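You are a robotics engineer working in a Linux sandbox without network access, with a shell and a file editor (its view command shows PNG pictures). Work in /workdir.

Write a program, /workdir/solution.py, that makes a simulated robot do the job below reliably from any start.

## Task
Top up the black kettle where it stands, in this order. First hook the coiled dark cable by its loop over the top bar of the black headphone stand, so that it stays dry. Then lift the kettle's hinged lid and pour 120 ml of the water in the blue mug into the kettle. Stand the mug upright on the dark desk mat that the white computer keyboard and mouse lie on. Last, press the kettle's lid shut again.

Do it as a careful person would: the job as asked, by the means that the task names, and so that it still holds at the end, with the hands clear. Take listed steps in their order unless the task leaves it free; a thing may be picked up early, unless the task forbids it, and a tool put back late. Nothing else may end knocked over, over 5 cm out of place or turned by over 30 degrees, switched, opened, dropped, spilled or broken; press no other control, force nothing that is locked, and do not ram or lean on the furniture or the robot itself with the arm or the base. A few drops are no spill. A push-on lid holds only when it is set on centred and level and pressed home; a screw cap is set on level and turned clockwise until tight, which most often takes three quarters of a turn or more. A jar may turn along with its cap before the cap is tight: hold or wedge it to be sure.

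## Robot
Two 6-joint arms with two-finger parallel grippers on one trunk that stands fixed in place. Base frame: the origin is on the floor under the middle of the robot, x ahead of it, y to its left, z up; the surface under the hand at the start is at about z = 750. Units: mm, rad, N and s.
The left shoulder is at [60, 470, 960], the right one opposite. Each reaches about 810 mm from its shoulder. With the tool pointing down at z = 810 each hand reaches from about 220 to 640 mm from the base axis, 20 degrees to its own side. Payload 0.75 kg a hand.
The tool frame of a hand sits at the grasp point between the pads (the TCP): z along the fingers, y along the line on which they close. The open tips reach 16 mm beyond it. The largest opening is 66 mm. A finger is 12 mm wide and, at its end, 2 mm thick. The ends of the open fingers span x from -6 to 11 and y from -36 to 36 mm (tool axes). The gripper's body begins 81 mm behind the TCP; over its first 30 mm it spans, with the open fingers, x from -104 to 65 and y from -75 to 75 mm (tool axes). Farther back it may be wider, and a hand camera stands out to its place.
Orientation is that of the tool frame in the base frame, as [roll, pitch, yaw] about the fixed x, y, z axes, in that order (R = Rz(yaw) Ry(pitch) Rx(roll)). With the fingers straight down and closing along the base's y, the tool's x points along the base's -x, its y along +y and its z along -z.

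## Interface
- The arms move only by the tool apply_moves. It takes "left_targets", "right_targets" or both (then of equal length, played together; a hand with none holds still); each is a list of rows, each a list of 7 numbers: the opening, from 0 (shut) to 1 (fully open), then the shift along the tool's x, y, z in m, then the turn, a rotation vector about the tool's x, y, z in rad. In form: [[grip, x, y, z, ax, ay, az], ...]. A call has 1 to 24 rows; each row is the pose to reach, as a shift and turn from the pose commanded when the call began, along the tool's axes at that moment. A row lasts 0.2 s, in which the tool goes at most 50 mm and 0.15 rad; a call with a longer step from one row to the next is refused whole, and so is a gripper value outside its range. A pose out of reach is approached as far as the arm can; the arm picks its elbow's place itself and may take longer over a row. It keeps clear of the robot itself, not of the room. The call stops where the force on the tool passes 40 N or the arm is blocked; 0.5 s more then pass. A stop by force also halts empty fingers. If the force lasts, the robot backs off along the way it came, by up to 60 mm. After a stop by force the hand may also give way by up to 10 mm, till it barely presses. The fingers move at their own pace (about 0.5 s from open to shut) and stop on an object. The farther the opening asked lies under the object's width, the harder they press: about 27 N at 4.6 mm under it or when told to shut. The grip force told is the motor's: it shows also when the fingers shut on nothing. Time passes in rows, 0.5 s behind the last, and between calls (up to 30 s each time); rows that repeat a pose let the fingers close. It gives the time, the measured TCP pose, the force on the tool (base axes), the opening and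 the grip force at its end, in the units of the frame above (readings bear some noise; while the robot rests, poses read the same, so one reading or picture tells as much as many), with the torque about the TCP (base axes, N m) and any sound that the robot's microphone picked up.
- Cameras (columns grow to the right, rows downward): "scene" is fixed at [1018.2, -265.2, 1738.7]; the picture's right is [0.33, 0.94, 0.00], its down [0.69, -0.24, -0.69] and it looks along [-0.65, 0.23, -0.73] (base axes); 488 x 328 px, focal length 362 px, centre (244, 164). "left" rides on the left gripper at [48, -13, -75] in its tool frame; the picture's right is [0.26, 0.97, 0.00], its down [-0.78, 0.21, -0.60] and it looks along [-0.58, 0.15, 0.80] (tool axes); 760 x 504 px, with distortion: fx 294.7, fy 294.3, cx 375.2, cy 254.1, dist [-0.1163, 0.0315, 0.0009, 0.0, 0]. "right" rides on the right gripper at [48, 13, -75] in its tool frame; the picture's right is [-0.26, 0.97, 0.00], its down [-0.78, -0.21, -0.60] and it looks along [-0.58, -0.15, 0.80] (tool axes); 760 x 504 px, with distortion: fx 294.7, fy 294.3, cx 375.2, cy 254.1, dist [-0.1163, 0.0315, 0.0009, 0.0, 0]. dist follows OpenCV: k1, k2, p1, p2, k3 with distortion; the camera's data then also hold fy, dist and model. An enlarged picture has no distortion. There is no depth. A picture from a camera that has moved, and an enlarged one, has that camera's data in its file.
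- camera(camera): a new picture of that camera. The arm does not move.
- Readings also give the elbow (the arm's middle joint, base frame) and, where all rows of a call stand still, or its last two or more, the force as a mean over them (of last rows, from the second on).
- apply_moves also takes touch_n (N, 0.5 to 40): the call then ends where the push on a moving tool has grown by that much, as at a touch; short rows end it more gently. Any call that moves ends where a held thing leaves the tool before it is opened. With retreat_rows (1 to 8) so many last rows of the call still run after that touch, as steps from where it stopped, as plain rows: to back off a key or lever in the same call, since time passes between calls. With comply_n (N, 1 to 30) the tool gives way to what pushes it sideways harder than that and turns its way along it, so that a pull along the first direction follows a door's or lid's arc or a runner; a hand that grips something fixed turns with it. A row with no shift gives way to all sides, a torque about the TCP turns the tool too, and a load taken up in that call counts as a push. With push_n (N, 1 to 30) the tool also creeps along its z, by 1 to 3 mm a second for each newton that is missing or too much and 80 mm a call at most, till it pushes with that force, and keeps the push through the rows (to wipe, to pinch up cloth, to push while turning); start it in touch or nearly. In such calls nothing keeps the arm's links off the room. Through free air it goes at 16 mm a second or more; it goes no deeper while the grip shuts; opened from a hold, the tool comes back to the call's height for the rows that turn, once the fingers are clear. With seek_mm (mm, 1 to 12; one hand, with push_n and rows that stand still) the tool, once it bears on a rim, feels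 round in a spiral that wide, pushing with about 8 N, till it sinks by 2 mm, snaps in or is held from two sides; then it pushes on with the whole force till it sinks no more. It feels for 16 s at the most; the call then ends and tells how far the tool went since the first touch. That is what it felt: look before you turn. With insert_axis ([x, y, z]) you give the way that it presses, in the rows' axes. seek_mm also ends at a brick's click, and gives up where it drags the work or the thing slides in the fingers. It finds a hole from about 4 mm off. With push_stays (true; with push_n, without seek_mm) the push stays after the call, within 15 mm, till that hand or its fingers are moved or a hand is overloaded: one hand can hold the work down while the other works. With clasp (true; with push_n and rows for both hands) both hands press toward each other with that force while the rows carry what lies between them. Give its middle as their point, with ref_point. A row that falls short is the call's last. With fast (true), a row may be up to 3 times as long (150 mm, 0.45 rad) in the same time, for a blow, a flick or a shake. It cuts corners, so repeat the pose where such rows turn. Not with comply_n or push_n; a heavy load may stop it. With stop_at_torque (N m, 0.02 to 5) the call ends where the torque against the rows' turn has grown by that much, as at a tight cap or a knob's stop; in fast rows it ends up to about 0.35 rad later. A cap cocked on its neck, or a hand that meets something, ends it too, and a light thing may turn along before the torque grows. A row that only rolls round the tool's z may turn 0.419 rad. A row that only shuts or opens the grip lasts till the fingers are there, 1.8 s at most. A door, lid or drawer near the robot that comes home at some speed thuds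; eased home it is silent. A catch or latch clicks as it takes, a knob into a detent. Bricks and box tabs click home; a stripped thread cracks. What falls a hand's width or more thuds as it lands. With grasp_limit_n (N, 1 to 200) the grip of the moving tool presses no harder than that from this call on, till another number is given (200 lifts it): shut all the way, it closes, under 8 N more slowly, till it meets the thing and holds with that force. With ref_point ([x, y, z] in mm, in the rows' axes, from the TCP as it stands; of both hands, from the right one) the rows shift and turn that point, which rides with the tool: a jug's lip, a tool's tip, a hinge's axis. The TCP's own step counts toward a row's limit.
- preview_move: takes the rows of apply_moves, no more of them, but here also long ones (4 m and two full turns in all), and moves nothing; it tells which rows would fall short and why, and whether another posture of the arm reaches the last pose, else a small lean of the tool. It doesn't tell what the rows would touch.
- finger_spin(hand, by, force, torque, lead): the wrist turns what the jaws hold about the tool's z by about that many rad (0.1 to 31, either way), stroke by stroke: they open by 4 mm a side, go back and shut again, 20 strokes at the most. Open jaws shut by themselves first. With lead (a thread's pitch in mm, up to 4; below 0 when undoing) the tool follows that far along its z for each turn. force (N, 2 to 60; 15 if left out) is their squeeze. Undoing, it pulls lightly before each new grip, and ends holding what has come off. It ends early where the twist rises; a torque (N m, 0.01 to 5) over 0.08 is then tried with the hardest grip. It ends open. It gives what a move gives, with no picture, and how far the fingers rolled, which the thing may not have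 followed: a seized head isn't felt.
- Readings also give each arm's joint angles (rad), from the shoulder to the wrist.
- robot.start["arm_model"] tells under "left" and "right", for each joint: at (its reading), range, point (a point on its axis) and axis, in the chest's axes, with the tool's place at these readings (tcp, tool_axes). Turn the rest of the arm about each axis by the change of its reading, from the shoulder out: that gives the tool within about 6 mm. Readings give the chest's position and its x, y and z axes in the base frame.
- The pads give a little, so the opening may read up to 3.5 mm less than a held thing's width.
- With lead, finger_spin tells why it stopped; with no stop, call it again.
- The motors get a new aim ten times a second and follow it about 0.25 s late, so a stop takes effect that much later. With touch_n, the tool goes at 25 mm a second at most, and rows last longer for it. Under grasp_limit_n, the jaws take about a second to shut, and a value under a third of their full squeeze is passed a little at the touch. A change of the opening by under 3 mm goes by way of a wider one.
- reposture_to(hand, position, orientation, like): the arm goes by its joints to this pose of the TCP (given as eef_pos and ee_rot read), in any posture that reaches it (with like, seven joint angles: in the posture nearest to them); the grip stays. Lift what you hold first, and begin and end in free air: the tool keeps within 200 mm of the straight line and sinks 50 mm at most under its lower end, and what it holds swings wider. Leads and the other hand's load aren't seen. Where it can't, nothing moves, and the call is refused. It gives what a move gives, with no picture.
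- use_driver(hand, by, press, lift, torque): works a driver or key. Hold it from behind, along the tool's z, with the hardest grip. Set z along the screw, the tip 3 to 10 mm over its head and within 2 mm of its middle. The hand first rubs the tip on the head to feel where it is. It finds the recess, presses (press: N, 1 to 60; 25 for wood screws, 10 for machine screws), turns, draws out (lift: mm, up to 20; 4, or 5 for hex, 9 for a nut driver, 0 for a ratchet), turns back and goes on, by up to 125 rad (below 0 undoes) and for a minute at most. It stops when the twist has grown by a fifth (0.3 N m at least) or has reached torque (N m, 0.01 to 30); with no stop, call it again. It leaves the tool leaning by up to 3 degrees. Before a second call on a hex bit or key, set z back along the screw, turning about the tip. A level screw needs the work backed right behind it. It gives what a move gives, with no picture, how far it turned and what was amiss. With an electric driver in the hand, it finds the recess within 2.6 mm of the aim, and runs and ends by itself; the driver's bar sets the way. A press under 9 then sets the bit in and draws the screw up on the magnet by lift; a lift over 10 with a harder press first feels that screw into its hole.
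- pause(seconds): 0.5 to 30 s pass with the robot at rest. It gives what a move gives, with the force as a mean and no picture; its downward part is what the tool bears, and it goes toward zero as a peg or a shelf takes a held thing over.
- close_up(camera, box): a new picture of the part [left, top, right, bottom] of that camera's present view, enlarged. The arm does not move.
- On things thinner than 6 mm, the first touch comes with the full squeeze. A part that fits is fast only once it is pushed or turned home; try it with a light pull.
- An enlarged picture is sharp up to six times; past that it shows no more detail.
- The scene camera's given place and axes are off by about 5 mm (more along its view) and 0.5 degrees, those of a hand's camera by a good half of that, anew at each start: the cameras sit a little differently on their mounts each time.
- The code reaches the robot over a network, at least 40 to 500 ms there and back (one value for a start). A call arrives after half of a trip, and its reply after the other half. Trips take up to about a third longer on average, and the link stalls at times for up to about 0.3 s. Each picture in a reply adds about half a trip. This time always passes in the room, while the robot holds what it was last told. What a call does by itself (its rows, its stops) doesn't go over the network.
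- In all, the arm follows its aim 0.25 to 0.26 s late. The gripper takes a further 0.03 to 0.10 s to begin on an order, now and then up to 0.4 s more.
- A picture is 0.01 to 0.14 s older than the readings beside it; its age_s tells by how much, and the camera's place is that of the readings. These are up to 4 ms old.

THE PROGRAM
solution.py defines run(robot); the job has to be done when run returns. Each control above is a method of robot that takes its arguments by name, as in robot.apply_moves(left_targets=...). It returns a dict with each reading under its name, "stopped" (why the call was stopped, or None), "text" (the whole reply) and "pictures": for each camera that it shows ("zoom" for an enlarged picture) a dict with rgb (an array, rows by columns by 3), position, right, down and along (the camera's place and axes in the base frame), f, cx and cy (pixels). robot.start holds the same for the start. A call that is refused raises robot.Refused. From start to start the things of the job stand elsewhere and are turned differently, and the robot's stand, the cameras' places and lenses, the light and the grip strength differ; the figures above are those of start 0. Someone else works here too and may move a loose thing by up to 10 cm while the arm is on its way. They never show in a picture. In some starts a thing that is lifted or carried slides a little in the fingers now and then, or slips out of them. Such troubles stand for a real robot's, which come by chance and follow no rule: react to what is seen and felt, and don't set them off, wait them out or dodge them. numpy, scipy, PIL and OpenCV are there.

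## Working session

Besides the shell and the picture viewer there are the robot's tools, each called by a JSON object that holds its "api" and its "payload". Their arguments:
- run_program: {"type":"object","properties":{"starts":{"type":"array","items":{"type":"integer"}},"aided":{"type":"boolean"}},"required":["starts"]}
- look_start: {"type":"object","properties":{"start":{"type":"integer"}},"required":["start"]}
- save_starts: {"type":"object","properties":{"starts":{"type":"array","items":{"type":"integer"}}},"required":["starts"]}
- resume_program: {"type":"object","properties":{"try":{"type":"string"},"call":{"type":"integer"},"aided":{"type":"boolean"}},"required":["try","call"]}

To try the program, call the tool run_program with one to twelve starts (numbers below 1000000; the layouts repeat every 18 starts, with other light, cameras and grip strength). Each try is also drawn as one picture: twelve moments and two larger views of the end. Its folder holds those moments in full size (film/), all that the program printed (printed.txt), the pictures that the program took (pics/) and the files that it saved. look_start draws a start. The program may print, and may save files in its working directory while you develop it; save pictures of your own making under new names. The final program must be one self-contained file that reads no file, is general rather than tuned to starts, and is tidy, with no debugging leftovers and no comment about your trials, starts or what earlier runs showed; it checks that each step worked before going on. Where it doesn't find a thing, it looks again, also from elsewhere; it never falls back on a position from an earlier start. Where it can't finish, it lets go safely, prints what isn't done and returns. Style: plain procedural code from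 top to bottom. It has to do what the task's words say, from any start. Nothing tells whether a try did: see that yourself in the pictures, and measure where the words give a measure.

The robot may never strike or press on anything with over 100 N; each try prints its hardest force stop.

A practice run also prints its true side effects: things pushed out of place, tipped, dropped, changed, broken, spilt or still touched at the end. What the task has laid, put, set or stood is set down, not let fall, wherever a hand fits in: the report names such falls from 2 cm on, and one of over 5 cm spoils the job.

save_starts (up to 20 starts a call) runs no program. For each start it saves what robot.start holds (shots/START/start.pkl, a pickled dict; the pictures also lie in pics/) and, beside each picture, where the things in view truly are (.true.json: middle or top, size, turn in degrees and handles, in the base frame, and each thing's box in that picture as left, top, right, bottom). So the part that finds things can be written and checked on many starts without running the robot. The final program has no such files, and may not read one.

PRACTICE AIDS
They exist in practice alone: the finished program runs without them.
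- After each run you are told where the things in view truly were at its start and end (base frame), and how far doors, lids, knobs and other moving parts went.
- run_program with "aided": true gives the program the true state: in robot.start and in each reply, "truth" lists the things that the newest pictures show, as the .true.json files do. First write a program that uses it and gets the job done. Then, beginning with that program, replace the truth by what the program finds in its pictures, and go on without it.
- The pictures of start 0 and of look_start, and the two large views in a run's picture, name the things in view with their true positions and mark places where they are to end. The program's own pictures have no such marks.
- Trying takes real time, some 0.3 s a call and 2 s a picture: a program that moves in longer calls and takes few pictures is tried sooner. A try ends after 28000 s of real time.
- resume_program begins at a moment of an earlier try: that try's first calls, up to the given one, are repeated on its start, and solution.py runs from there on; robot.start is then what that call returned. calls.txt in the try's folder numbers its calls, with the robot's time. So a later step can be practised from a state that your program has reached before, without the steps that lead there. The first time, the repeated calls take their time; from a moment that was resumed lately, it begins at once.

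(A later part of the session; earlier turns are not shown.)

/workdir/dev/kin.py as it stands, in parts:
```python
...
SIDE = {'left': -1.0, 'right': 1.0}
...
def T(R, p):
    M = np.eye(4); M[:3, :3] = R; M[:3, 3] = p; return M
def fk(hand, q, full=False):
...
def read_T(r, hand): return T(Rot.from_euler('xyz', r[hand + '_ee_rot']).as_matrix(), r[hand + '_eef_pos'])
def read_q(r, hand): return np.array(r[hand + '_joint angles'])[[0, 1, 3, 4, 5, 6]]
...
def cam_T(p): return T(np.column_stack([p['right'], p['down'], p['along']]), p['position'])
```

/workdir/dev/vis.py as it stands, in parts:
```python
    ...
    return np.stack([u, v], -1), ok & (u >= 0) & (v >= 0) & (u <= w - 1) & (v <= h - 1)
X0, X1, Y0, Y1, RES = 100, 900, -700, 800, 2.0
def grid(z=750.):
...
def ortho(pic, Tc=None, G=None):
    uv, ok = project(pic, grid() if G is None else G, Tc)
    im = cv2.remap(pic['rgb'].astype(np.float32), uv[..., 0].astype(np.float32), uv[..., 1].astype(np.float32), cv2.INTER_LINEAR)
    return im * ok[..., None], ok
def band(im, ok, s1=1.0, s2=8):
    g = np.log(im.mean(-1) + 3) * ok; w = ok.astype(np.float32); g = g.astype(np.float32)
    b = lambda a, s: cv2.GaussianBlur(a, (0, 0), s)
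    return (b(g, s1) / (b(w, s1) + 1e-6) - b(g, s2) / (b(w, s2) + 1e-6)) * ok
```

View /workdir/pics/m.png

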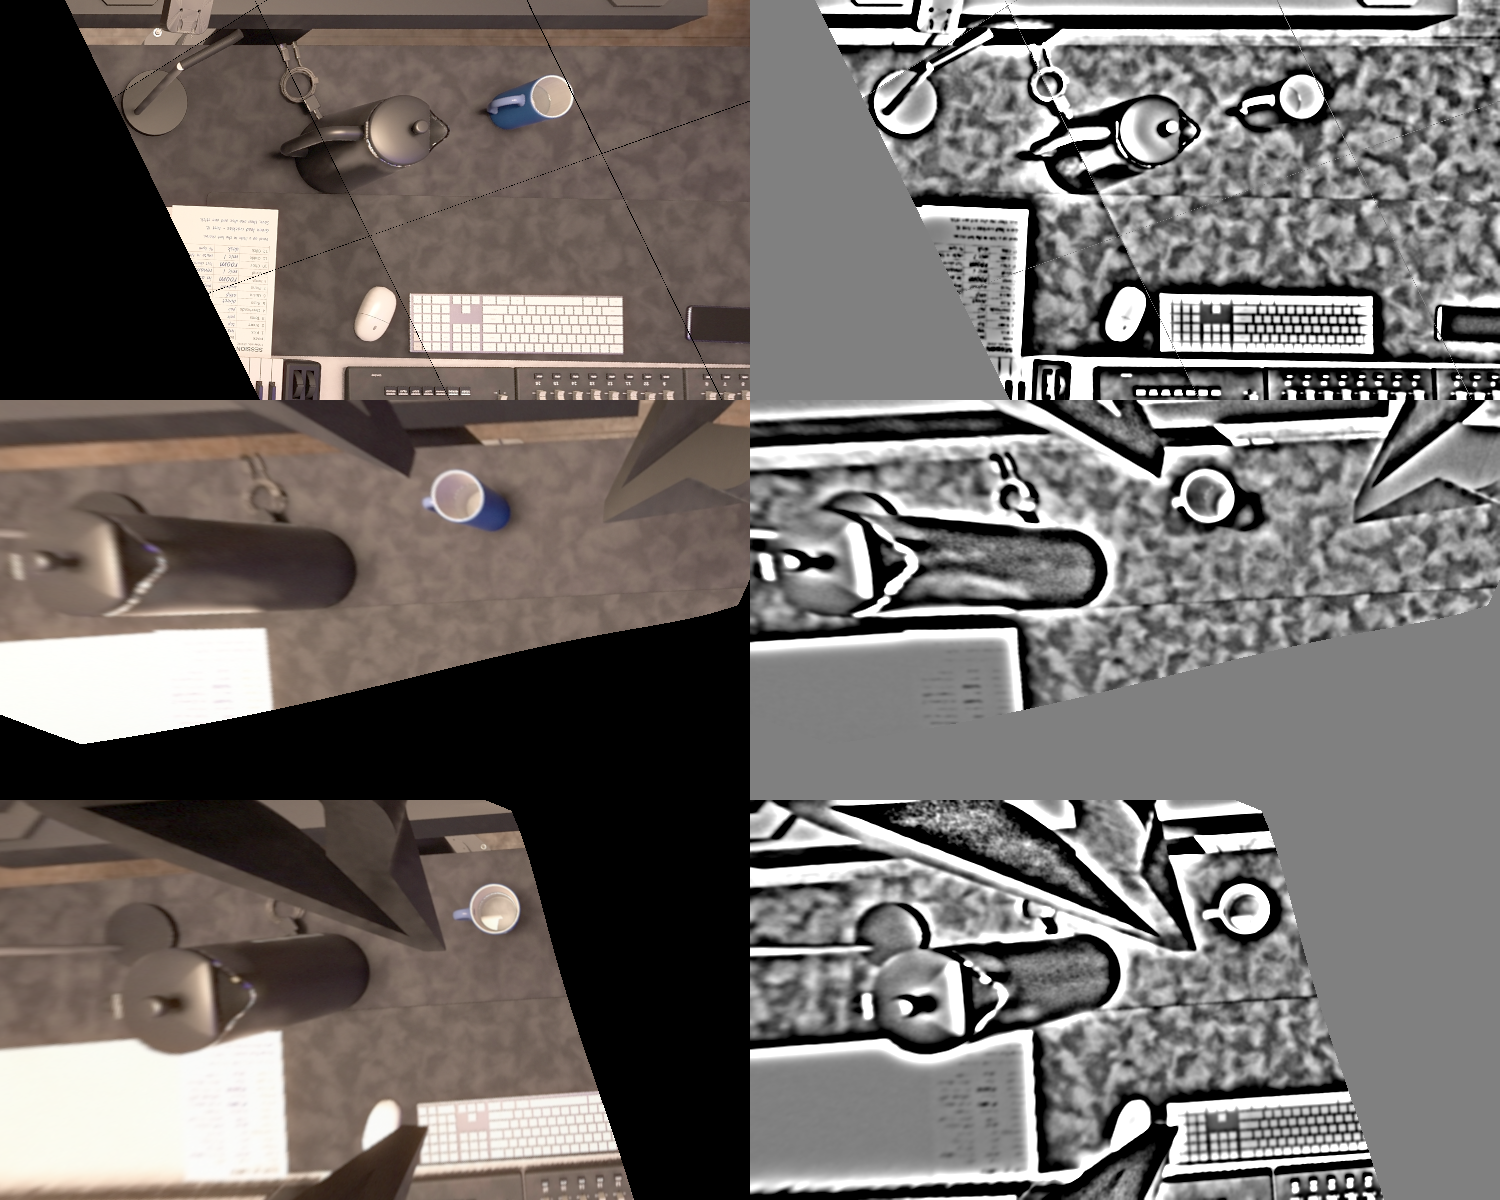

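```bash
cd /workdir/dev && cat >> vis.py <<'EOF'
from scipy.optimize import least_squares
def leather(im, ok):
    """band-passed pattern where the picture shows plain leather; 0 elsewhere"""
    b = band(im, ok, 1.0, 3)
    strong = (np.abs(b) > 0.06) | (im.mean(-1) > 170) | ~ok
    good = ~cv2.dilate(strong.astype(np.uint8), np.ones((7, 7), np.uint8)).astype(bool)
    return np.clip(band(im, good, 1.0, 6), -0.1, 0.1).astype(np.float32), good
def match(a, ga, m, gm, half, reach, step, thr):
    out = []
    H, W = a.shape
    for i in range(half + reach, H - half - reach, step):
        for j in range(half + reach, W - half - reach, step):
            sl = np.s_[i - half:i + half + 1, j - half:j + half + 1]
            if ga[sl].mean() < 0.7 or a[sl].std() < 0.006: continue
            win = m[i - half - reach:i + half + reach + 1, j - half - reach:j + half + reach + 1]
            if gm[sl].mean() < 0.3: continue
            c = cv2.matchTemplate(win, a[sl], cv2.TM_CCORR_NORMED)
            _, best, _, (v, u) = cv2.minMaxLoc(c)
            if best < thr or min(u, v) == 0 or max(u, v) == 2 * reach: continue
            du = 0.5 * (c[u - 1, v] - c[u + 1, v]) / (c[u - 1, v] - 2 * best + c[u + 1, v] - 1e-9)
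            dv = 0.5 * (c[u, v - 1] - c[u, v + 1]) / (c[u, v - 1] - 2 * best + c[u, v + 1] - 1e-9)
            out.append([i, j, i + u + du - reach, j + v + dv - reach, best])
    out = np.array(out).reshape(-1, 5)
    w = lambda ij: np.column_stack([X0 + RES * ij[:, 0], Y0 + RES * ij[:, 1], np.full(len(ij), 750.)])
    return w(out[:, :2]), w(out[:, 2:4]), out[:, 4]
def hit(Tc, rays, z=750.):
    d = rays @ Tc[:3, :3].T
    return Tc[:3, 3] + d * ((z - Tc[2, 3]) / d[:, 2:3])
def nudge(Tc, x):
    return T(Rot.from_rotvec(x[:3]).as_matrix() @ Tc[:3, :3], Tc[:3, 3] + x[3:])
def register(pic, m, gm, Tc=None, verbose=False):
    Tc = T0 = cam_T(pic) if Tc is None else Tc
    rng = np.random.default_rng(0)
    for half, reach, step, thr, tol in ((16, 36, 12, 0.5, 8), (16, 8, 12, 0.5, 3), (16, 4, 10, 0.6, 2)):
        a, ga = leather(*ortho(pic, Tc))
        A, B, s = match(a, ga, m, gm, half, reach, step, thr)
        if len(A) < 8: return None
        rays = (A - Tc[:3, 3]) @ Tc[:3, :3]
        if reach > 20:
            best = None
            rays_w = (A - Tc[:3, 3]); rays_w /= np.linalg.norm(rays_w, axis=1)[:, None]
            to = (B - Tc[:3, 3]); to /= np.linalg.norm(to, axis=1)[:, None]
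            for _ in range(200):
                k = rng.choice(len(A), 2, replace=False)
                R = Rot.align_vectors(to[k], rays_w[k])[0]
                if R.magnitude() > 0.2: continue
                inl = np.linalg.norm(R.apply(rays_w) - to, axis=1) < 0.02
                if best is None or s[inl].sum() > s[best].sum(): best = inl
            if best is None or best.sum() < 6: return None
            rays, B = rays[best], B[best]
        x0 = np.r_[Rot.from_matrix(Tc[:3, :3] @ T0[:3, :3].T).as_rotvec(), Tc[:3, 3] - T0[:3, 3]]
        f = lambda x: np.r_[(hit(nudge(T0, x), rays) - B)[:, :2].ravel(), x[:3] / 0.1, x[3:] / 30]
        x = least_squares(f, x0, loss='soft_l1' if reach > 20 else 'cauchy', f_scale=tol / 2, x_scale=[.01] * 3 + [3] * 3).x
        Tc = nudge(T0, x)
        e = np.linalg.norm(hit(Tc, rays) - B, axis=1)
        if verbose: print(len(A), len(B), np.median(e).round(2), (e < tol).sum())
    return Tc, rays[e < tol], B[e < tol]
EOF
cat > t2.py <<'EOF'
import pickle, sys, time
from vis import *
np.set_printoptions(suppress=True, linewidth=200, precision=2)
for run in ('003_start4', '003_start7'):
    log, tiles = pickle.load(open(f'/workdir/runs/{run}/calib.pkl', 'rb'))
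    acc = 0; w = 0
    for t in tiles:
        im, ok = ortho(t); acc = acc + im; w = w + ok
    im = acc / np.maximum(w, 1)[..., None]
    m, gm = leather(im.astype(np.float32), w > 0)
    out = []
    for r in log[1:]:
        pic = r['pictures'][r['hand']]
        t = time.time()
        res = register(pic, m, gm)
        if res is None: print('fail'); continue
        Tc, rays, B = res; T0 = cam_T(pic)
        e = np.linalg.norm(hit(Tc, rays) - B, axis=1)
        print(r['hand'], len(B), np.median(e).round(2), np.degrees(Rot.from_matrix(Tc[:3, :3] @ T0[:3, :3].T).as_rotvec()), Tc[:3, 3] - T0[:3, 3], round(time.time() - t, 2))
        out.append((r['hand'], read_q(r, r['hand']), read_T(r, r['hand']), T0, Tc, rays, B, r['qcmd']))
    pickle.dump((out, cam_T(tiles[0])), open(f'/workdir/dev/reg_{run}.pkl', 'wb'))
EOF
python3 t2.py
```

```text
fail
left 2 0.9 [-0.  0. -0.] [-0. -0.  0.] 0.41
left 2 0.64 [-0. -0. -0.] [ 0. -0.  0.] 0.42
left 3 1.54 [0. 0. 0.] [-0.  0.  0.] 0.55
fail
left 3 1.71 [-0.  0. -0.] [0. 0. 0.] 0.34
left 6 1.41 [ 0. -0. -0.] [0. 0. 0.] 0.45
left 0 nan [-0. -0. -0.] [ 0. -0.  0.] 0.54
left 4 1.51 [ 0. -0. -0.] [0. 0. 0.] 0.55
fail
left 8 1.63 [ 0.  0. -0.] [0. 0. 0.] 0.41
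left 2 0.95 [ 0. -0. -0.] [0. 0. 0.] 0.39
left 0 nan [-0.  0. -0.] [-0. -0.  0.] 0.43
left 2 1.37 [0. 0. 0.] [0. 0. 0.] 0.54
left 0 nan [ 0.  0. -0.] [0. 0. 0.] 0.53
left 0 nan [-0. -0.  0.] [0. 0. 0.] 0.44
left 5 1.24 [ 0. -0. -0.] [0. 0. 0.] 0.62
left 0 nan [ 0. -0.  0.] [0. 0. 0.] 0.31
left 6 1.72 [ 0.  0. -0.] [0. 0. 0.] 0.41
left 4 1.32 [-0. -0. -0.] [0. 0. 0.] 0.45
left 1 1.16 [-0.  0. -0.] [0. 0. 0.] 0.46
left 5 1.55 [0. 0. 0.] [0. 0. 0.] 0.63
left 4 1.21 [-0.  0.  0.] [-0.  0.  0.] 0.41
left 0 nan [-0. -0. -0.] [ 0. -0.  0.] 0.54
right 0 nan [ 0. -0. -0.] [0. 0. 0.] 0.51
fail
right 0 nan [-0.  0. -0.] [ 0. -0.  0.] 0.55
fail
right 0 nan [ 0. -0.  0.] [0. 0. 0.] 0.66
fail
fail
right 2 1.45 [-0. -0. -0.] [ 0. -0.  0.] 0.38
right 0 nan [-0. -0.  0.] [ 0. -0.  0.] 0.36
fail
fail
right 0 nan [-0. -0. -0.] [ 0. -0.  0.] 0.55
right 0 nan [-0. -0. -0.] [ 0. -0.  0.] 0.43
fail
fail
fail
fail
fail
fail
right 1 1.34 [-0.  0. -0.] [-0.  0.  0.] 0.31
fail
right 11 1.2 [-0.  0. -0.] [ 0. -0.  0.] 0.37
right 0 nan [-0. -0. -0.] [ 0. -0.  0.] 0.23
fail
fail
left 0 nan [-0.  0. -0.] [-0. -0.  0.] 0.42
left 0 nan [-0.  0. -0.] [ 0. -0.  0.] 0.47
left 0 nan [-0.  0.  0.] [0. 0. 0.] 0.4
left 3 1.76 [ 0.  0. -0.] [-0. -0. -0.] 0.38
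left 0 nan [-0. -0.  0.] [ 0. -0.  0.] 0.36
fail
left 0 nan [-0.  0. -0.] [-0. -0.  0.] 0.45
fail
left 0 nan [-0.  0. -0.] [-0. -0.  0.] 0.3
fail
fail
left 8 1.52 [-0.  0.  0.] [-0.  0.  0.] 0.42
fail
fail
left 0 nan [-0.  0. -0.] [0. 0. 0.] 0.48
fail
left 2 0.96 [-0.  0. -0.] [ 0. -0.  0.] 0.26
left 0 nan [-0.  0. -0.] [-0. -0.  0.] 0.36
fail
fail
fail
fail
left 0 nan [-0.  0. -0.] [-0. -0.  0.] 0.56
fail
fail
fail
fail
fail
fail
fail
fail
fail
fail
fail
fail
fail
fail
fail
fail
fail
fail
fail
fail
fail
fail
fail
fail
numpy/_core/fromnumeric.py:3860: RuntimeWarning: Mean of empty slice.
  return _methods._mean(a, axis=axis, dtype=dtype,
numpy/_core/_methods.py:144: RuntimeWarning: invalid value encountered in scalar divide
  ret = ret.dtype.type(ret / rcount)
```

```bash
cd /workdir/dev && python3 - <<'EOF'
s = open('vis.py').read()
s = s.replace("X0, X1, Y0, Y1, RES = 100, 900, -700, 800, 2.0", "X0, X1, Y0, Y1, RES = 60, 1000, -1000, 1000, 2.0")
s = s.replace("from scipy.optimize import least_squares\n", '''def solve(f, x, eps, scale, its=8, nprior=0):
    x = np.array(x, float)
    for _ in range(its):
        r = f(x)
        J = np.column_stack([(f(x + eps[k] * np.eye(len(x))[k]) - r) / eps[k] for k in range(len(x))])
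        w = 1 / (1 + (r / scale) ** 2)
        if nprior: w[-nprior:] = 1
        x -= np.linalg.solve(J.T @ (J * w[:, None]), J.T @ (w * r))
    return x
''')
s = s.replace("x = least_squares(f, x0, loss='soft_l1' if reach > 20 else 'cauchy', f_scale=tol / 2, x_scale=[.01] * 3 + [3] * 3).x",
 "x = solve(f, x0, [1e-4] * 3 + [0.05] * 3, 1e3 if reach > 20 else tol, 3, 6); x = solve(f, x, [1e-4] * 3 + [0.05] * 3, tol / 2, 5, 6)")
open('vis.py', 'w').write(s)
EOF
python3 t2.py
```

```text
left 381 0.9 [ 1.19 -2.17 -3.81] [-5.37  6.22  3.3 ] 0.64
left 289 0.6 [ 0.13 -0.44 -4.57] [-8.1   8.5   2.26] 0.52
left 462 0.64 [-0.03 -1.63 -4.4 ] [-15.24   3.62   2.62] 0.64
left 574 0.6 [ 0.94  1.85 -4.05] [-7.2   0.17  0.54] 0.78
left 283 0.52 [ 0.48  1.52 -4.67] [-13.89   8.32   0.2 ] 0.55
left 311 0.62 [-0.39 -0.09 -4.73] [-9.59 10.36  1.58] 0.61
left 457 0.75 [ 1.61 -3.48 -2.94] [-15.1   10.22   0.86] 0.71
left 597 0.71 [-0.53 -2.23 -4.02] [-14.43   4.57   1.93] 0.71
left 386 0.51 [ 0.43 -2.42 -3.96] [-14.29   8.99   0.28] 0.54
left 182 0.56 [-1.12 -1.51 -4.09] [-10.36   8.51  -0.63] 0.44
left 149 0.74 [-0.9   0.77 -4.3 ] [-11.16   0.13   1.68] 0.42
left 378 0.75 [ 0.16 -1.02 -4.59] [-10.55   2.24   2.12] 0.56
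left 240 0.52 [ 0.02 -0.02 -4.59] [-9.81  8.15  1.87] 0.46
left 279 0.65 [ 0.81 -3.94 -2.81] [-14.12  12.21  -5.52] 0.49
left 519 0.81 [ 2.68 -0.32 -3.74] [-6.45  5.84  7.97] 0.68
left 344 0.83 [-1.21 -1.38 -4.22] [-9.41 11.68 -0.24] 0.56
left 339 0.67 [ 0.09 -1.29 -4.36] [-8.03 11.44 -0.64] 0.58
left 121 0.43 [ 0.24 -0.84 -4.19] [-10.91   1.48   4.67] 0.42
left 333 0.62 [ 0.34 -1.47 -4.25] [-8.32  2.77  2.78] 0.54
left 462 0.64 [-0.02 -1.62 -4.52] [-14.53   8.61  -0.84] 0.55
left 434 0.66 [ 2.11 -0.29 -4.18] [-11.65   1.32   2.67] 0.55
left 456 0.65 [-0.23 -1.23 -4.43] [-8.97 13.49  0.59] 0.64
left 193 0.72 [-1.6   2.2  -3.63] [-2.94  5.81 -1.42] 0.43
left 439 0.81 [-0.02  0.6  -4.76] [-11.89   6.29   0.77] 0.57
right 372 0.58 [-1.43 -2.47 -3.05] [-8.84  6.09  1.25] 0.56
right 296 0.57 [-2.02 -1.96 -2.53] [-7.94  7.2   0.59] 0.49
right 350 0.5 [-1.59 -0.64 -2.16] [-8.63 10.83 -4.81] 0.52
right 398 0.54 [-2.56 -0.76 -2.98] [-13.54  11.02  -2.98] 0.61
right 374 0.52 [-0.33 -2.13 -1.62] [-8.85  8.69  2.4 ] 0.65
right 294 0.59 [-4.07  1.15 -2.32] [-12.87   6.54  -2.68] 0.54
right 226 0.68 [-2.66  3.92 -1.17] [-11.55  14.04  -4.95] 0.42
right 114 0.42 [-1.62 -2.45 -2.26] [-12.74   6.87  -2.63] 0.36
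right 76 0.26 [-1.75 -1.08 -2.15] [-7.47  8.41 -2.93] 0.35
right 261 0.58 [-3.61  0.2  -3.11] [-13.17  11.09  -0.49] 0.57
right 380 0.52 [-3.14  0.52 -2.57] [-11.31   4.74  -2.18] 0.61
right 779 0.72 [-0.41 -2.05 -2.96] [-13.42   9.42  -0.37] 0.73
right 329 0.56 [-2.48  0.86 -3.01] [-7.14  8.54 -4.49] 0.49
right 680 0.7 [-2.35 -1.83 -3.04] [-11.06   9.97  -1.15] 0.7
right 361 0.45 [-0.03 -2.33 -0.91] [-8.78 10.4   5.04] 0.5
right 124 0.56 [-2.86 -0.96 -3.38] [-14.27  10.59   0.04] 0.58
right 108 0.4 [-3.51 -0.47 -2.72] [-11.22  13.4   -4.23] 0.38
right 293 0.52 [-3.22 -1.   -2.47] [-12.83   9.57  -1.77] 0.61
right 74 0.32 [ 1.39 -2.95 -1.81] [ -6.4  -12.89   1.32] 0.35
right 162 0.46 [-1.01 -1.89 -3.53] [-6.87 16.45 -2.85] 0.39
right 549 0.62 [-2.61  2.68 -1.35] [ -8.43  12.71 -10.09] 0.68
right 260 0.41 [-2.02 -0.99 -2.95] [-6.52 14.49 -4.26] 0.45
right 42 0.39 [-2.83 -2.01 -1.84] [-18.24  17.07   2.99] 0.37
right 596 0.83 [-3.55 -1.19 -2.4 ] [-12.36   8.62  -0.29] 0.75
left 225 0.87 [-0.57  0.68  0.18] [  9.04 -14.73  -8.92] 0.51
left 256 0.68 [-0.47  0.81  0.38] [  8.77 -10.3   -8.05] 0.58
left 524 0.71 [-0.62  0.49  0.23] [ 7.73 -5.32 -9.3 ] 0.74
left 430 0.8 [-0.72  0.04  0.22] [ 0.43 -4.7  -9.57] 0.62
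left 291 0.49 [-0.25  0.25  0.33] [  6.92  -6.53 -11.5 ] 0.47
left 300 0.98 [-0.76  0.1   0.27] [ 5.87 -8.39 -9.75] 0.5
left 481 1.2 [-0.73 -0.19  0.34] [  9.11 -11.77  -9.89] 0.63
left 639 0.72 [-0.69  0.27  0.13] [  5.72  -6.59 -10.34] 0.68
left 317 1.05 [-0.55  0.36  0.29] [  9.46 -11.2   -9.26] 0.51
left 120 0.56 [-0.01  0.81  0.54] [  3.18 -13.48  -2.46] 0.4
left 60 0.73 [-0.61  1.4   0.44] [ 8.86 -5.86 -8.55] 0.36
left 323 0.7 [-1.05  0.03  0.39] [ 2.34 -5.4  -6.49] 0.53
left 244 0.55 [-0.26  0.45  0.58] [  6.17 -11.31 -10.09] 0.47
left 267 1.18 [-0.5   0.09  0.36] [  9.01 -14.87  -6.65] 0.51
left 366 1.16 [-0.71  0.23  0.22] [  9.28 -12.04 -10.84] 0.63
left 334 1.03 [-0.39  0.39  0.53] [  6.78 -14.94  -9.55] 0.55
left 278 0.81 [-0.45  0.38  0.39] [  5.84 -12.92  -7.78] 0.54
left 17 0.59 [0.41 1.18 0.22] [  8.4  -12.77  -4.91] 0.37
left 138 0.75 [-0.38 -0.17  0.42] [ -1.12  -9.85 -11.76] 0.42
left 397 0.85 [-0.59 -0.03  0.26] [  5.74  -8.51 -11.2 ] 0.53
left 438 0.92 [-0.86  0.02  0.39] [ 4.77 -5.37 -8.74] 0.55
left 402 1.21 [-0.44  0.22  0.39] [  7.37 -15.52  -9.22] 0.61
left 158 0.56 [-1.28  0.44  0.47] [ 2.3  -4.8  -5.68] 0.39
left 540 0.73 [-0.27  0.67  0.35] [ 10.7   -7.46 -10.36] 0.6
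right 194 0.73 [-1.64 -0.96 -1.13] [ 5.65 -5.52 -4.78] 0.48
right 137 0.7 [-1.78 -0.34 -0.85] [ 7.69 -5.05 -3.97] 0.42
right 180 0.66 [-1.74  0.19 -0.52] [ 7.84  1.59 -8.25] 0.41
right 436 0.67 [-1.93  0.16 -1.03] [ 6.22 -2.92 -6.24] 0.61
right 325 0.68 [-1.16 -0.85 -0.67] [ 8.51 -4.44 -5.11] 0.64
right 185 0.8 [-1.51  1.12 -0.68] [ 5.01 -5.13 -6.21] 0.54
right 175 0.68 [-0.9   2.07  0.23] [ 6.99 -1.65 -6.25] 0.45
right 37 0.86 [-2.81 -0.91 -0.94] [ 1.77  3.29 -3.57] 0.33
fail
right 288 0.7 [-1.77  0.53 -1.16] [ 4.21 -3.83 -6.03] 0.55
right 102 0.73 [-1.69  0.93 -0.67] [ 7.35 -4.3  -3.98] 0.62
right 800 0.64 [-1.25 -0.8  -1.23] [ 7.31 -3.25 -6.76] 0.76
right 263 0.49 [-1.11  1.06 -0.95] [ 9.34 -4.25 -6.71] 0.49
right 653 0.85 [-1.91 -0.41 -1.13] [ 7.02 -3.69 -6.83] 0.71
right 243 0.52 [-1.01 -0.98 -0.4 ] [ 9.   -4.31 -4.17] 0.47
right 467 0.68 [-1.44  0.35 -1.36] [ 8.83 -3.87 -6.26] 0.59
right 47 0.62 [-1.47  0.42 -0.98] [ 4.82 -9.18 -7.34] 0.38
right 257 0.72 [-2.01 -0.1  -0.8 ] [ 4.03 -5.37 -6.84] 0.51
right 22 0.31 [-0.78 -2.25 -0.66] [ -3.42 -12.21  -2.75] 0.33
right 95 0.53 [-1.33 -0.02 -1.3 ] [11.93 -4.58 -6.37] 0.38
right 410 0.93 [-0.87  1.58 -0.01] [ 6.92 -1.23 -8.69] 0.61
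right 175 0.61 [-1.88 -0.1  -0.83] [ 7.39 -3.38 -9.23] 0.45
fail
right 108 0.65 [-1.97  0.51 -0.71] [ 9.72 -7.9  -3.69] 0.69
```

```bash
cd /workdir/dev && cat > t3.py <<'EOF'
import pickle, sys, time
from vis import *
np.set_printoptions(suppress=True, linewidth=200, precision=2)
def torques(hand, q):
    M, P, A = fk(hand, q, True)
    E, W = P[2], P[4]; S = P[0]
    pts = [((S + E) / 2, 0.8, 1), ((E + W) / 2, 0.7, 2), (W + 70 * M[:3, 2], 0.9, 5)]
    tau = np.zeros(6)
    for p, m, upto in pts:
        for j in range(upto + 1): tau[j] += A[j] @ np.cross((p - P[j]) / 1000, [0, 0, -9.81 * m])
    return tau
def small(x): return T(Rot.from_rotvec(x[:3]).as_matrix(), x[3:])
for run in ('003_start4', '003_start7'):
    out, Ts = pickle.load(open(f'reg_{run}.pkl', 'rb'))
    out = [o for o in out if len(o[5]) > 100]
    for use_sag, use_base in ((0, 0), (1, 0), (1, 1)):
        def poses(x):
            res = []
            for hand, q, Tr, T0, Tc, rays, B, qc in out:
                k = 0 if hand == 'left' else 1
                p = x[6 + 24 * k:30 + 24 * k]
                mount = np.linalg.inv(Tr) @ T0
                q2 = q + p[:6] + use_sag * p[12:18] * torques(hand, q)
                dM = Tr @ np.linalg.inv(fk(hand, q))
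                S = T(np.eye(3), [60, -470 * SIDE[hand], 960])
                res.append(S @ small(use_base * p[18:24]) @ np.linalg.inv(S) @ dM @ fk(hand, q2) @ small(p[6:12]) @ mount)
            return res
        sig = np.r_[[0.006] * 3, [4] * 3, np.tile(np.r_[[0.05] * 6, [0.03] * 3, [3] * 3, [0.03] * 6, [0.02] * 3, [5] * 3], 2)]
        def f(x):
            r = []
            Ts2 = nudge(Ts, x[:6])
            for Tm, o in zip(poses(x), out):
                rays, B = o[5][::8], o[6][::8]
                B2 = hit(Ts2, (B - Ts[:3, 3]) @ Ts[:3, :3], np.where(B[:, 0:1] > (503 if run[-1] == '4' else 553), 753, 750))
                r.append((hit(Tm, rays, B2[:, 2:3]) - B2)[:, :2].ravel() / 4)
            return np.r_[np.concatenate(r), x / sig]
        x = solve(f, np.zeros(54), sig * 1e-3, 100, 2, 54); x = solve(f, x, sig * 1e-3, 1.0, 3, 54)
        print(run, 'sag', use_sag, 'base', use_base, 'rms', 4 * f(x)[:-54].std())
        print(' scene', np.degrees(x[:3]), x[3:6])
        for k in range(2):
            p = x[6 + 24 * k:30 + 24 * k]
            print('  off', np.degrees(p[:6]), 'mount', np.degrees(p[6:9]), p[9:12], 'sag deg/Nm', np.degrees(p[12:18]), 'base', np.degrees(p[18:21]), p[21:24])
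        if use_sag and not use_base:
            Ts2 = nudge(Ts, x[:6])
            for Tm, o in zip(poses(x), out):
                rays, B = o[5], o[6]
                B2 = hit(Ts2, (B - Ts[:3, 3]) @ Ts[:3, :3], np.where(B[:, 0:1] > (503 if run[-1] == '4' else 553), 753, 750))
                g = lambda y: (hit(nudge(Tm, y), rays, B2[:, 2:3]) - B2)[:, :2].ravel()
                y = solve(g, np.zeros(6), [1e-4] * 3 + [.05] * 3, 1.0, 5)
                if run[-1] == '4': print('     ', o[0], len(B), g(y).std().round(2), np.degrees(y[:3]), y[3:], torques(o[0], o[1]), np.degrees(o[1] - o[7]))
EOF
python3 t3.py
```

```text
003_start4 sag 0 base 0 rms 1.470798031683444
 scene [ 0.   -0.41 -0.01] [  8.19 -10.8    4.46]
  off [ 0.28  0.46 -0.81 -0.05 -1.14 -3.12] mount [ 0.13 -0.21  1.12] [ 2.23 -1.46 -2.49] sag deg/Nm [0. 0. 0. 0. 0. 0.] base [0. 0. 0.] [0. 0. 0.]
  off [ 0.83  0.48 -0.55 -3.48 -0.61  2.03] mount [-0.15  0.07  0.74] [1.75 0.94 1.03] sag deg/Nm [0. 0. 0. 0. 0. 0.] base [0. 0. 0.] [0. 0. 0.]
003_start4 sag 1 base 0 rms 1.2956666146328033
 scene [ 0.01 -0.4  -0.11] [  6.8  -11.97   3.95]
  off [ 0.4   0.57 -0.99 -0.06 -1.21 -3.11] mount [ 0.12 -0.24  1.12] [ 2.38 -1.45 -2.92] sag deg/Nm [ 0.    0.01  0.04 -0.23 -0.1   0.  ] base [0. 0. 0.] [0. 0. 0.]
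  off [ 0.74  0.26  0.49 -3.39 -0.61  2.04] mount [-0.17  0.16  0.74] [1.23 0.74 1.92] sag deg/Nm [ 0.   -0.01 -0.23  0.33  0.68  0.  ] base [0. 0. 0.] [0. 0. 0.]
      left 381 0.79 [ 0.07 -0.22  0.04] [-1.67 -0.28  0.26] [ 0.    5.05  3.58 -0.22  0.02  0.  ] [ 0.09  0.    0.7  -0.16  0.16 -0.4 ]
      left 289 0.6 [-0.    0.01  0.06] [-0.22 -0.29  0.26] [ 0.    4.88  3.74  0.12  0.1  -0.  ] [-0.28  2.05 -0.04  0.3   0.34  0.16]
      left 462 0.56 [ 0.03 -0.07 -0.01] [ 0.27 -0.31  0.5 ] [ 0.    4.89  3.76 -0.    0.1   0.  ] [-0.05  0.72  0.13 -0.04  0.15 -0.26]
      left 574 0.57 [ 0.01 -0.04  0.04] [-0.23  0.02 -0.57] [ 0.    4.92  3.64  0.4  -0.   -0.  ] [ 0.21 -0.08  0.27  0.39 -0.38  0.63]
      left 283 0.43 [ 0.03  0.27 -0.2 ] [1.14 0.24 0.69] [ 0.    7.7   3.47  0.35 -0.05  0.  ] [-0.22  0.4   0.62  0.12 -0.08 -0.32]
      left 311 0.55 [ 0.13  0.23 -0.12] [ 1.35 -0.44  0.89] [ 0.    7.06  3.58  0.11 -0.04  0.  ] [ 0.13  2.5  -0.13 -0.04  0.37 -0.12]
      left 457 0.53 [ 0.1  -0.14 -0.06] [-0.85 -0.36 -0.5 ] [ 0.    2.38  3.67 -0.36 -0.01  0.  ] [ 0.29  1.31 -0.25 -0.47  0.16 -0.39]
      left 597 0.62 [-0.17 -0.05  0.03] [-1.03  0.64  0.08] [ 0.    4.86  3.58 -0.13  0.05 -0.  ] [-0.34 -0.18  1.09  0.27 -0.43 -0.45]
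      left 386 0.49 [-0.01  0.28 -0.06] [ 0.48 -0.47  1.2 ] [ 0.    4.49  3.84 -0.13  0.18 -0.  ] [ 0.1   2.03 -0.17  0.08  0.41  0.33]
      left 182 0.48 [-0.    0.14  0.15] [ 0.66 -0.58 -0.31] [ 0.    5.74  3.78 -0.05  0.16 -0.  ] [-0.23  0.11  0.78 -0.03 -0.15  0.36]
      left 149 0.63 [-0.01 -0.15  0.12] [-1.14 -0.4   0.06] [ 0.    5.01  3.49  0.16 -0.18 -0.  ] [ 0.12  1.82  0.07  0.25 -0.59  0.39]
      left 378 0.63 [-0.03 -0.05 -0.06] [-0.78  0.02  0.54] [ 0.    5.66  3.63  0.01 -0.01  0.  ] [ 0.07  0.17  0.55 -0.01  0.25 -0.46]
      left 240 0.47 [-0.12  0.26  0.11] [1.32 0.44 0.85] [0.   5.14 3.75 0.19 0.07 0.  ] [-0.22  2.13 -0.07  0.17  0.37  0.41]
      left 279 0.58 [-0.01  0.08 -0.18] [ 1.39  0.58 -0.39] [ 0.    5.39  3.63 -0.39 -0.03  0.  ] [ 0.34 -0.01  0.66 -0.77 -0.2   0.02]
      left 519 0.61 [-0.   -0.08  0.01] [-0.69  0.   -0.28] [ 0.    1.45  3.92 -0.02  0.31 -0.  ] [-0.25  1.05  0.08  0.21  0.11 -0.52]
      left 344 0.57 [-0.08  0.1   0.1 ] [ 0.27  0.69 -0.05] [ 0.    3.87  3.59 -0.05 -0.09 -0.  ] [-0.24 -0.1   0.72 -0.08 -0.24  0.33]
      left 339 0.78 [-0.07  0.12  0.04] [ 0.22 -0.21 -0.07] [ 0.    6.76  3.65 -0.04  0.01 -0.  ] [ 0.3   0.32  0.54 -0.1   0.49  0.51]
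      left 121 0.46 [0.02 0.47 0.3 ] [ 3.82 -0.71 -0.02] [0.   6.53 3.82 0.14 0.18 0.  ] [-0.31  2.32  0.28  0.38  0.1   0.04]
      left 333 0.58 [ 0.24 -0.11  0.02] [-0.12 -2.14  0.89] [ 0.    7.14  3.73 -0.02  0.17 -0.  ] [ 0.27  0.43  0.27 -0.42  0.3   0.44]
      left 462 0.59 [-0.17 -0.17 -0.08] [-0.97  1.58  0.93] [ 0.    6.9   3.46 -0.01 -0.03  0.  ] [ 0.22  1.68  0.57  0.13 -0.26 -0.39]
      left 434 0.57 [-0.01 -0.05 -0.01] [-0.29  0.37 -0.1 ] [ 0.    3.43  3.94  0.18  0.24 -0.  ] [-0.08  1.63 -0.21  0.08  0.44 -0.04]
      left 456 0.67 [-0.06 -0.06  0.06] [-0.7   0.17 -0.07] [ 0.    4.78  3.6  -0.   -0.03 -0.  ] [ 0.21 -0.15  0.9  -0.3  -0.4   0.24]
      left 193 0.63 [-0.07 -0.34  0.17] [-2.58  0.03 -0.25] [ 0.    5.16  3.38  0.31 -0.25  0.  ] [-0.27  0.12 -0.1   0.6  -0.3   0.34]
      left 439 0.57 [ 0.16  0.15 -0.08] [1.11 0.08 0.04] [ 0.    5.17  3.58  0.2  -0.04 -0.  ] [-0.25  2.13  0.68  0.17  0.37 -0.25]
      right 372 0.52 [ 0.19  0.15 -0.22] [ 0.2  -1.63 -0.23] [0.   5.68 3.53 0.06 0.01 0.  ] [-0.11  0.06  0.87  0.07  0.2   0.42]
      right 296 0.51 [ 0.06 -0.02 -0.1 ] [ 0.08 -0.29 -0.19] [ 0.    4.31  3.75 -0.01  0.12 -0.  ] [ 0.21  1.9  -0.33 -0.09  0.33  0.17]
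      right 350 0.49 [ 0.18 -0.02 -0.03] [ 0.32 -1.36 -1.01] [ 0.    4.55  3.95 -0.27  0.31  0.  ] [-0.12  0.06  0.93 -0.29  0.24 -0.25]
      right 398 0.52 [ 0.02 -0.01 -0.02] [ 0.2  -0.4   0.38] [ 0.    6.66  3.6  -0.12  0.1  -0.  ] [ 0.28  0.16  0.81 -0.14 -0.08  0.07]
      right 374 0.5 [ 0.14  0.08 -0.05] [ 0.16 -1.02 -0.92] [ 0.    3.72  3.92  0.16  0.23 -0.  ] [-0.23  1.69 -0.13  0.1   0.28  0.32]
      right 294 0.62 [-0.27 -0.13 -0.03] [-0.57  1.64  0.34] [ 0.    3.61  3.6  -0.16 -0.06 -0.  ] [ 0.38 -0.05  0.79 -0.52 -0.25  0.31]
      right 226 0.55 [-0.06 -0.05  0.  ] [-0.55  0.83  1.56] [ 0.    4.46  3.48 -0.43 -0.15  0.  ] [ 0.16 -0.09  0.28 -0.55 -0.33 -0.43]
      right 114 0.39 [0.31 0.01 0.18] [-0.21 -2.71 -1.08] [ 0.    4.82  3.78 -0.14  0.12 -0.  ] [-0.21 -0.01  0.97  0.14  0.14 -0.68]
      right 261 0.53 [-0.13 -0.08 -0.04] [-0.82  1.12  0.91] [ 0.    4.75  3.4   0.   -0.05 -0.  ] [ 0.12  1.73  0.8  -0.04 -0.34  0.18]
      right 380 0.56 [ 0.03 -0.13 -0.15] [-0.68 -0.16  0.13] [ 0.    2.92  3.74 -0.16  0.09 -0.  ] [ 0.05  1.59 -0.25 -0.38  0.32  0.27]
      right 779 0.62 [0.   0.   0.08] [ 0.19 -0.36 -0.19] [ 0.    7.6   3.54  0.14  0.21 -0.  ] [-0.17  0.04  1.09  0.2  -0.19 -0.41]
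      right 329 0.54 [-0.04 -0.09  0.06] [-0.08  0.81  1.01] [ 0.    6.22  3.63 -0.17  0.18 -0.  ] [ 0.17  2.2   0.06 -0.35  0.02 -0.48]
      right 680 0.62 [ 0.01  0.02 -0.05] [ 0.07 -0.1  -0.11] [ 0.    4.46  3.48  0.   -0.01  0.  ] [-0.19  1.77  0.05  0.06 -0.39  0.29]
      right 361 0.47 [ 0.06  0.04 -0.01] [-0.51 -1.1  -1.17] [0.   3.12 3.95 0.27 0.23 0.  ] [-0.33  1.51 -0.12  0.4   0.27  0.34]
      right 124 0.54 [-0.03 -0.19  0.02] [-0.66 -0.05 -0.4 ] [ 0.    6.42  3.29  0.1   0.09 -0.  ] [ 0.39  0.28  0.64 -0.56  0.   -0.31]
      right 108 0.38 [-0.11 -0.35  0.1 ] [-3.02  1.49 -1.14] [ 0.    4.28  3.48 -0.06 -0.06  0.  ] [-0.24  1.9  -0.31 -0.11  0.15 -0.42]
      right 293 0.5 [ 0.01  0.07 -0.23] [-0.94  0.09  0.22] [ 0.    4.42  3.63 -0.   -0.03  0.  ] [-0.09  0.   -0.2   0.11  0.25  0.33]
      right 162 0.44 [ 0.07  0.39 -0.06] [ 3.38 -0.43  1.57] [ 0.    6.86  3.33 -0.03  0.09  0.  ] [-0.14  0.25  0.65 -0.17  0.01  0.52]
      right 549 0.66 [-0.07 -0.01  0.12] [0.15 0.58 0.85] [ 0.    5.44  3.73 -0.45  0.02 -0.  ] [ 0.29  2.23 -0.18 -0.43  0.32 -0.28]
      right 260 0.37 [ 0.16  0.33 -0.02] [ 1.79 -0.31  0.4 ] [ 0.    4.98  3.59 -0.18  0.08 -0.  ] [-0.16  1.86  1.04  0.04 -0.39  0.22]
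      right 596 0.69 [-0.02 -0.09 -0.03] [-1.11  0.34  0.08] [ 0.    3.82  3.55  0.   -0.09  0.  ] [-0.21  1.76 -0.03 -0.14 -0.18  0.41]
003_start4 sag 1 base 1 rms 1.2526059350014072
 scene [-0.05 -0.42 -0.03] [ 3.13 -4.63  1.74]
  off [ 0.57  0.27 -0.36 -0.05 -1.2  -3.11] mount [ 0.12 -0.24  1.12] [ 2.19 -1.38 -2.86] sag deg/Nm [ 0.    0.03 -0.08 -0.17  0.03  0.  ] base [ 0.01 -0.09  0.25] [-3.12  1.78 -2.22]
  off [ 0.31 -0.16  0.63 -3.33 -0.48  2.05] mount [-0.12  0.04  0.74] [ 2.29  1.21 -1.8 ] sag deg/Nm [ 0.    0.01 -0.24 -0.19  0.06  0.  ] base [-0.26  0.08  0.43] [-1.78  5.46 -4.83]
003_start7 sag 0 base 0 rms 0.8511955624051865
 scene [ 0.45  0.13 -0.31] [-7.3  -1.79 -4.96]
  off [ 0.03 -0.01 -0.01  0.66  0.16  0.05] mount [ 0.02  0.14 -0.02] [-2.97  0.23  4.35] sag deg/Nm [0. 0. 0. 0. 0. 0.] base [0. 0. 0.] [0. 0. 0.]
  off [ 0.24  0.3  -0.01 -1.51  0.38  0.75] mount [0.04 0.16 0.27] [-0.49 -0.53  4.19] sag deg/Nm [0. 0. 0. 0. 0. 0.] base [0. 0. 0.] [0. 0. 0.]
003_start7 sag 1 base 0 rms 0.7838543044940736
 scene [ 0.46  0.13 -0.4 ] [-8.06 -3.3  -5.07]
  off [ 0.1   0.35 -0.32  0.66  0.15  0.04] mount [ 0.01  0.09 -0.01] [-2.66  0.25  3.73] sag deg/Nm [ 0.   -0.02  0.03 -0.21 -0.3   0.  ] base [0. 0. 0.] [0. 0. 0.]
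  off [ 0.16  0.04  0.62 -1.52  0.33  0.77] mount [0.04 0.15 0.28] [-0.62 -0.62  4.41] sag deg/Nm [ 0.    0.01 -0.11 -0.02  0.04  0.  ] base [0. 0. 0.] [0. 0. 0.]
003_start7 sag 1 base 1 rms 0.6515880269861906
 scene [ 0.35 -0.05 -0.01] [-4.08  1.57 -3.24]
  off [-0.27 -0.08  0.08  0.67  0.13  0.04] mount [ 0.01  0.09 -0.01] [-2.74  0.3   3.97] sag deg/Nm [ 0.    0.   -0.   -0.17 -0.21  0.  ] base [ 0.03 -0.01  0.05] [ 1.52 -2.26 -1.44]
  off [ 0.28  0.06  0.47 -1.5   0.35  0.8 ] mount [0.06 0.1  0.29] [ 0.06 -0.32  3.32] sag deg/Nm [ 0.    0.01 -0.08 -0.16 -0.12  0.  ] base [-0.14 -0.25  0.23] [ 4.85 -0.19 -2.33]
```

```bash
cd /workdir/dev && cat > t4.py <<'EOF'
import pickle
from kin import *
np.set_printoptions(suppress=True, linewidth=200, precision=3)
exec(open('t3.py').read().split('def small')[0].split('precision=2)')[1])
for run in ('003_start4', '003_start7'):
    log, tiles = pickle.load(open(f'/workdir/runs/{run}/calib.pkl', 'rb'))
    for hand in ('left', 'right'):
        L = [r for r in log[1:] if r['hand'] == hand]
        q = np.array([read_q(r, hand) for r in L]); c = np.array([r['qcmd'] for r in L])
        d = np.diff(q, axis=0); e = np.degrees(q - c)[1:]; tau = np.array([torques(hand, x) for x in q[1:]])
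        for j in range(6):
            k = np.abs(d[:, j]) > 0.06; s = np.sign(d[k, j])
            A = np.column_stack([tau[k, j], -s] + ([-s * tau[k, j]] if j == 1 else []))
            x = np.linalg.lstsq(A, e[k, j], rcond=None)[0]
            print(run, hand, j, x, 'res', (A @ x - e[k, j]).std().round(3), k.sum())
EOF
python3 t4.py
```

```text
003_start4 left 0 [0.   0.23] res 0.075 21
003_start4 left 1 [0.2   0.768 0.045] res 0.092 18
003_start4 left 2 [0.084 0.367] res 0.18 21
003_start4 left 3 [0.973 0.157] res 0.15 18
003_start4 left 4 [0.479 0.239] res 0.17 21
003_start4 left 5 [-0.    0.33] res 0.158 22
003_start4 right 0 [0.    0.204] res 0.088 21
003_start4 right 1 [0.193 0.764 0.052] res 0.11 17
003_start4 right 2 [0.098 0.511] res 0.138 19
003_start4 right 3 [0.589 0.184] res 0.155 23
003_start4 right 4 [0.337 0.22 ] res 0.119 21
003_start4 right 5 [-0.     0.321] res 0.138 23
003_start7 left 0 [0.    0.194] res 0.104 21
003_start7 left 1 [0.197 0.562 0.093] res 0.141 18
003_start7 left 2 [0.094 0.437] res 0.169 21
003_start7 left 3 [0.547 0.236] res 0.15 18
003_start7 left 4 [0.512 0.224] res 0.18 21
003_start7 left 5 [-0.     0.348] res 0.146 22
003_start7 right 0 [0.    0.226] res 0.109 21
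003_start7 right 1 [0.198 0.833 0.02 ] res 0.132 17
003_start7 right 2 [0.084 0.494] res 0.261 20
003_start7 right 3 [0.988 0.137] res 0.144 23
003_start7 right 4 [0.76  0.137] res 0.201 21
003_start7 right 5 [0.    0.283] res 0.141 23
```

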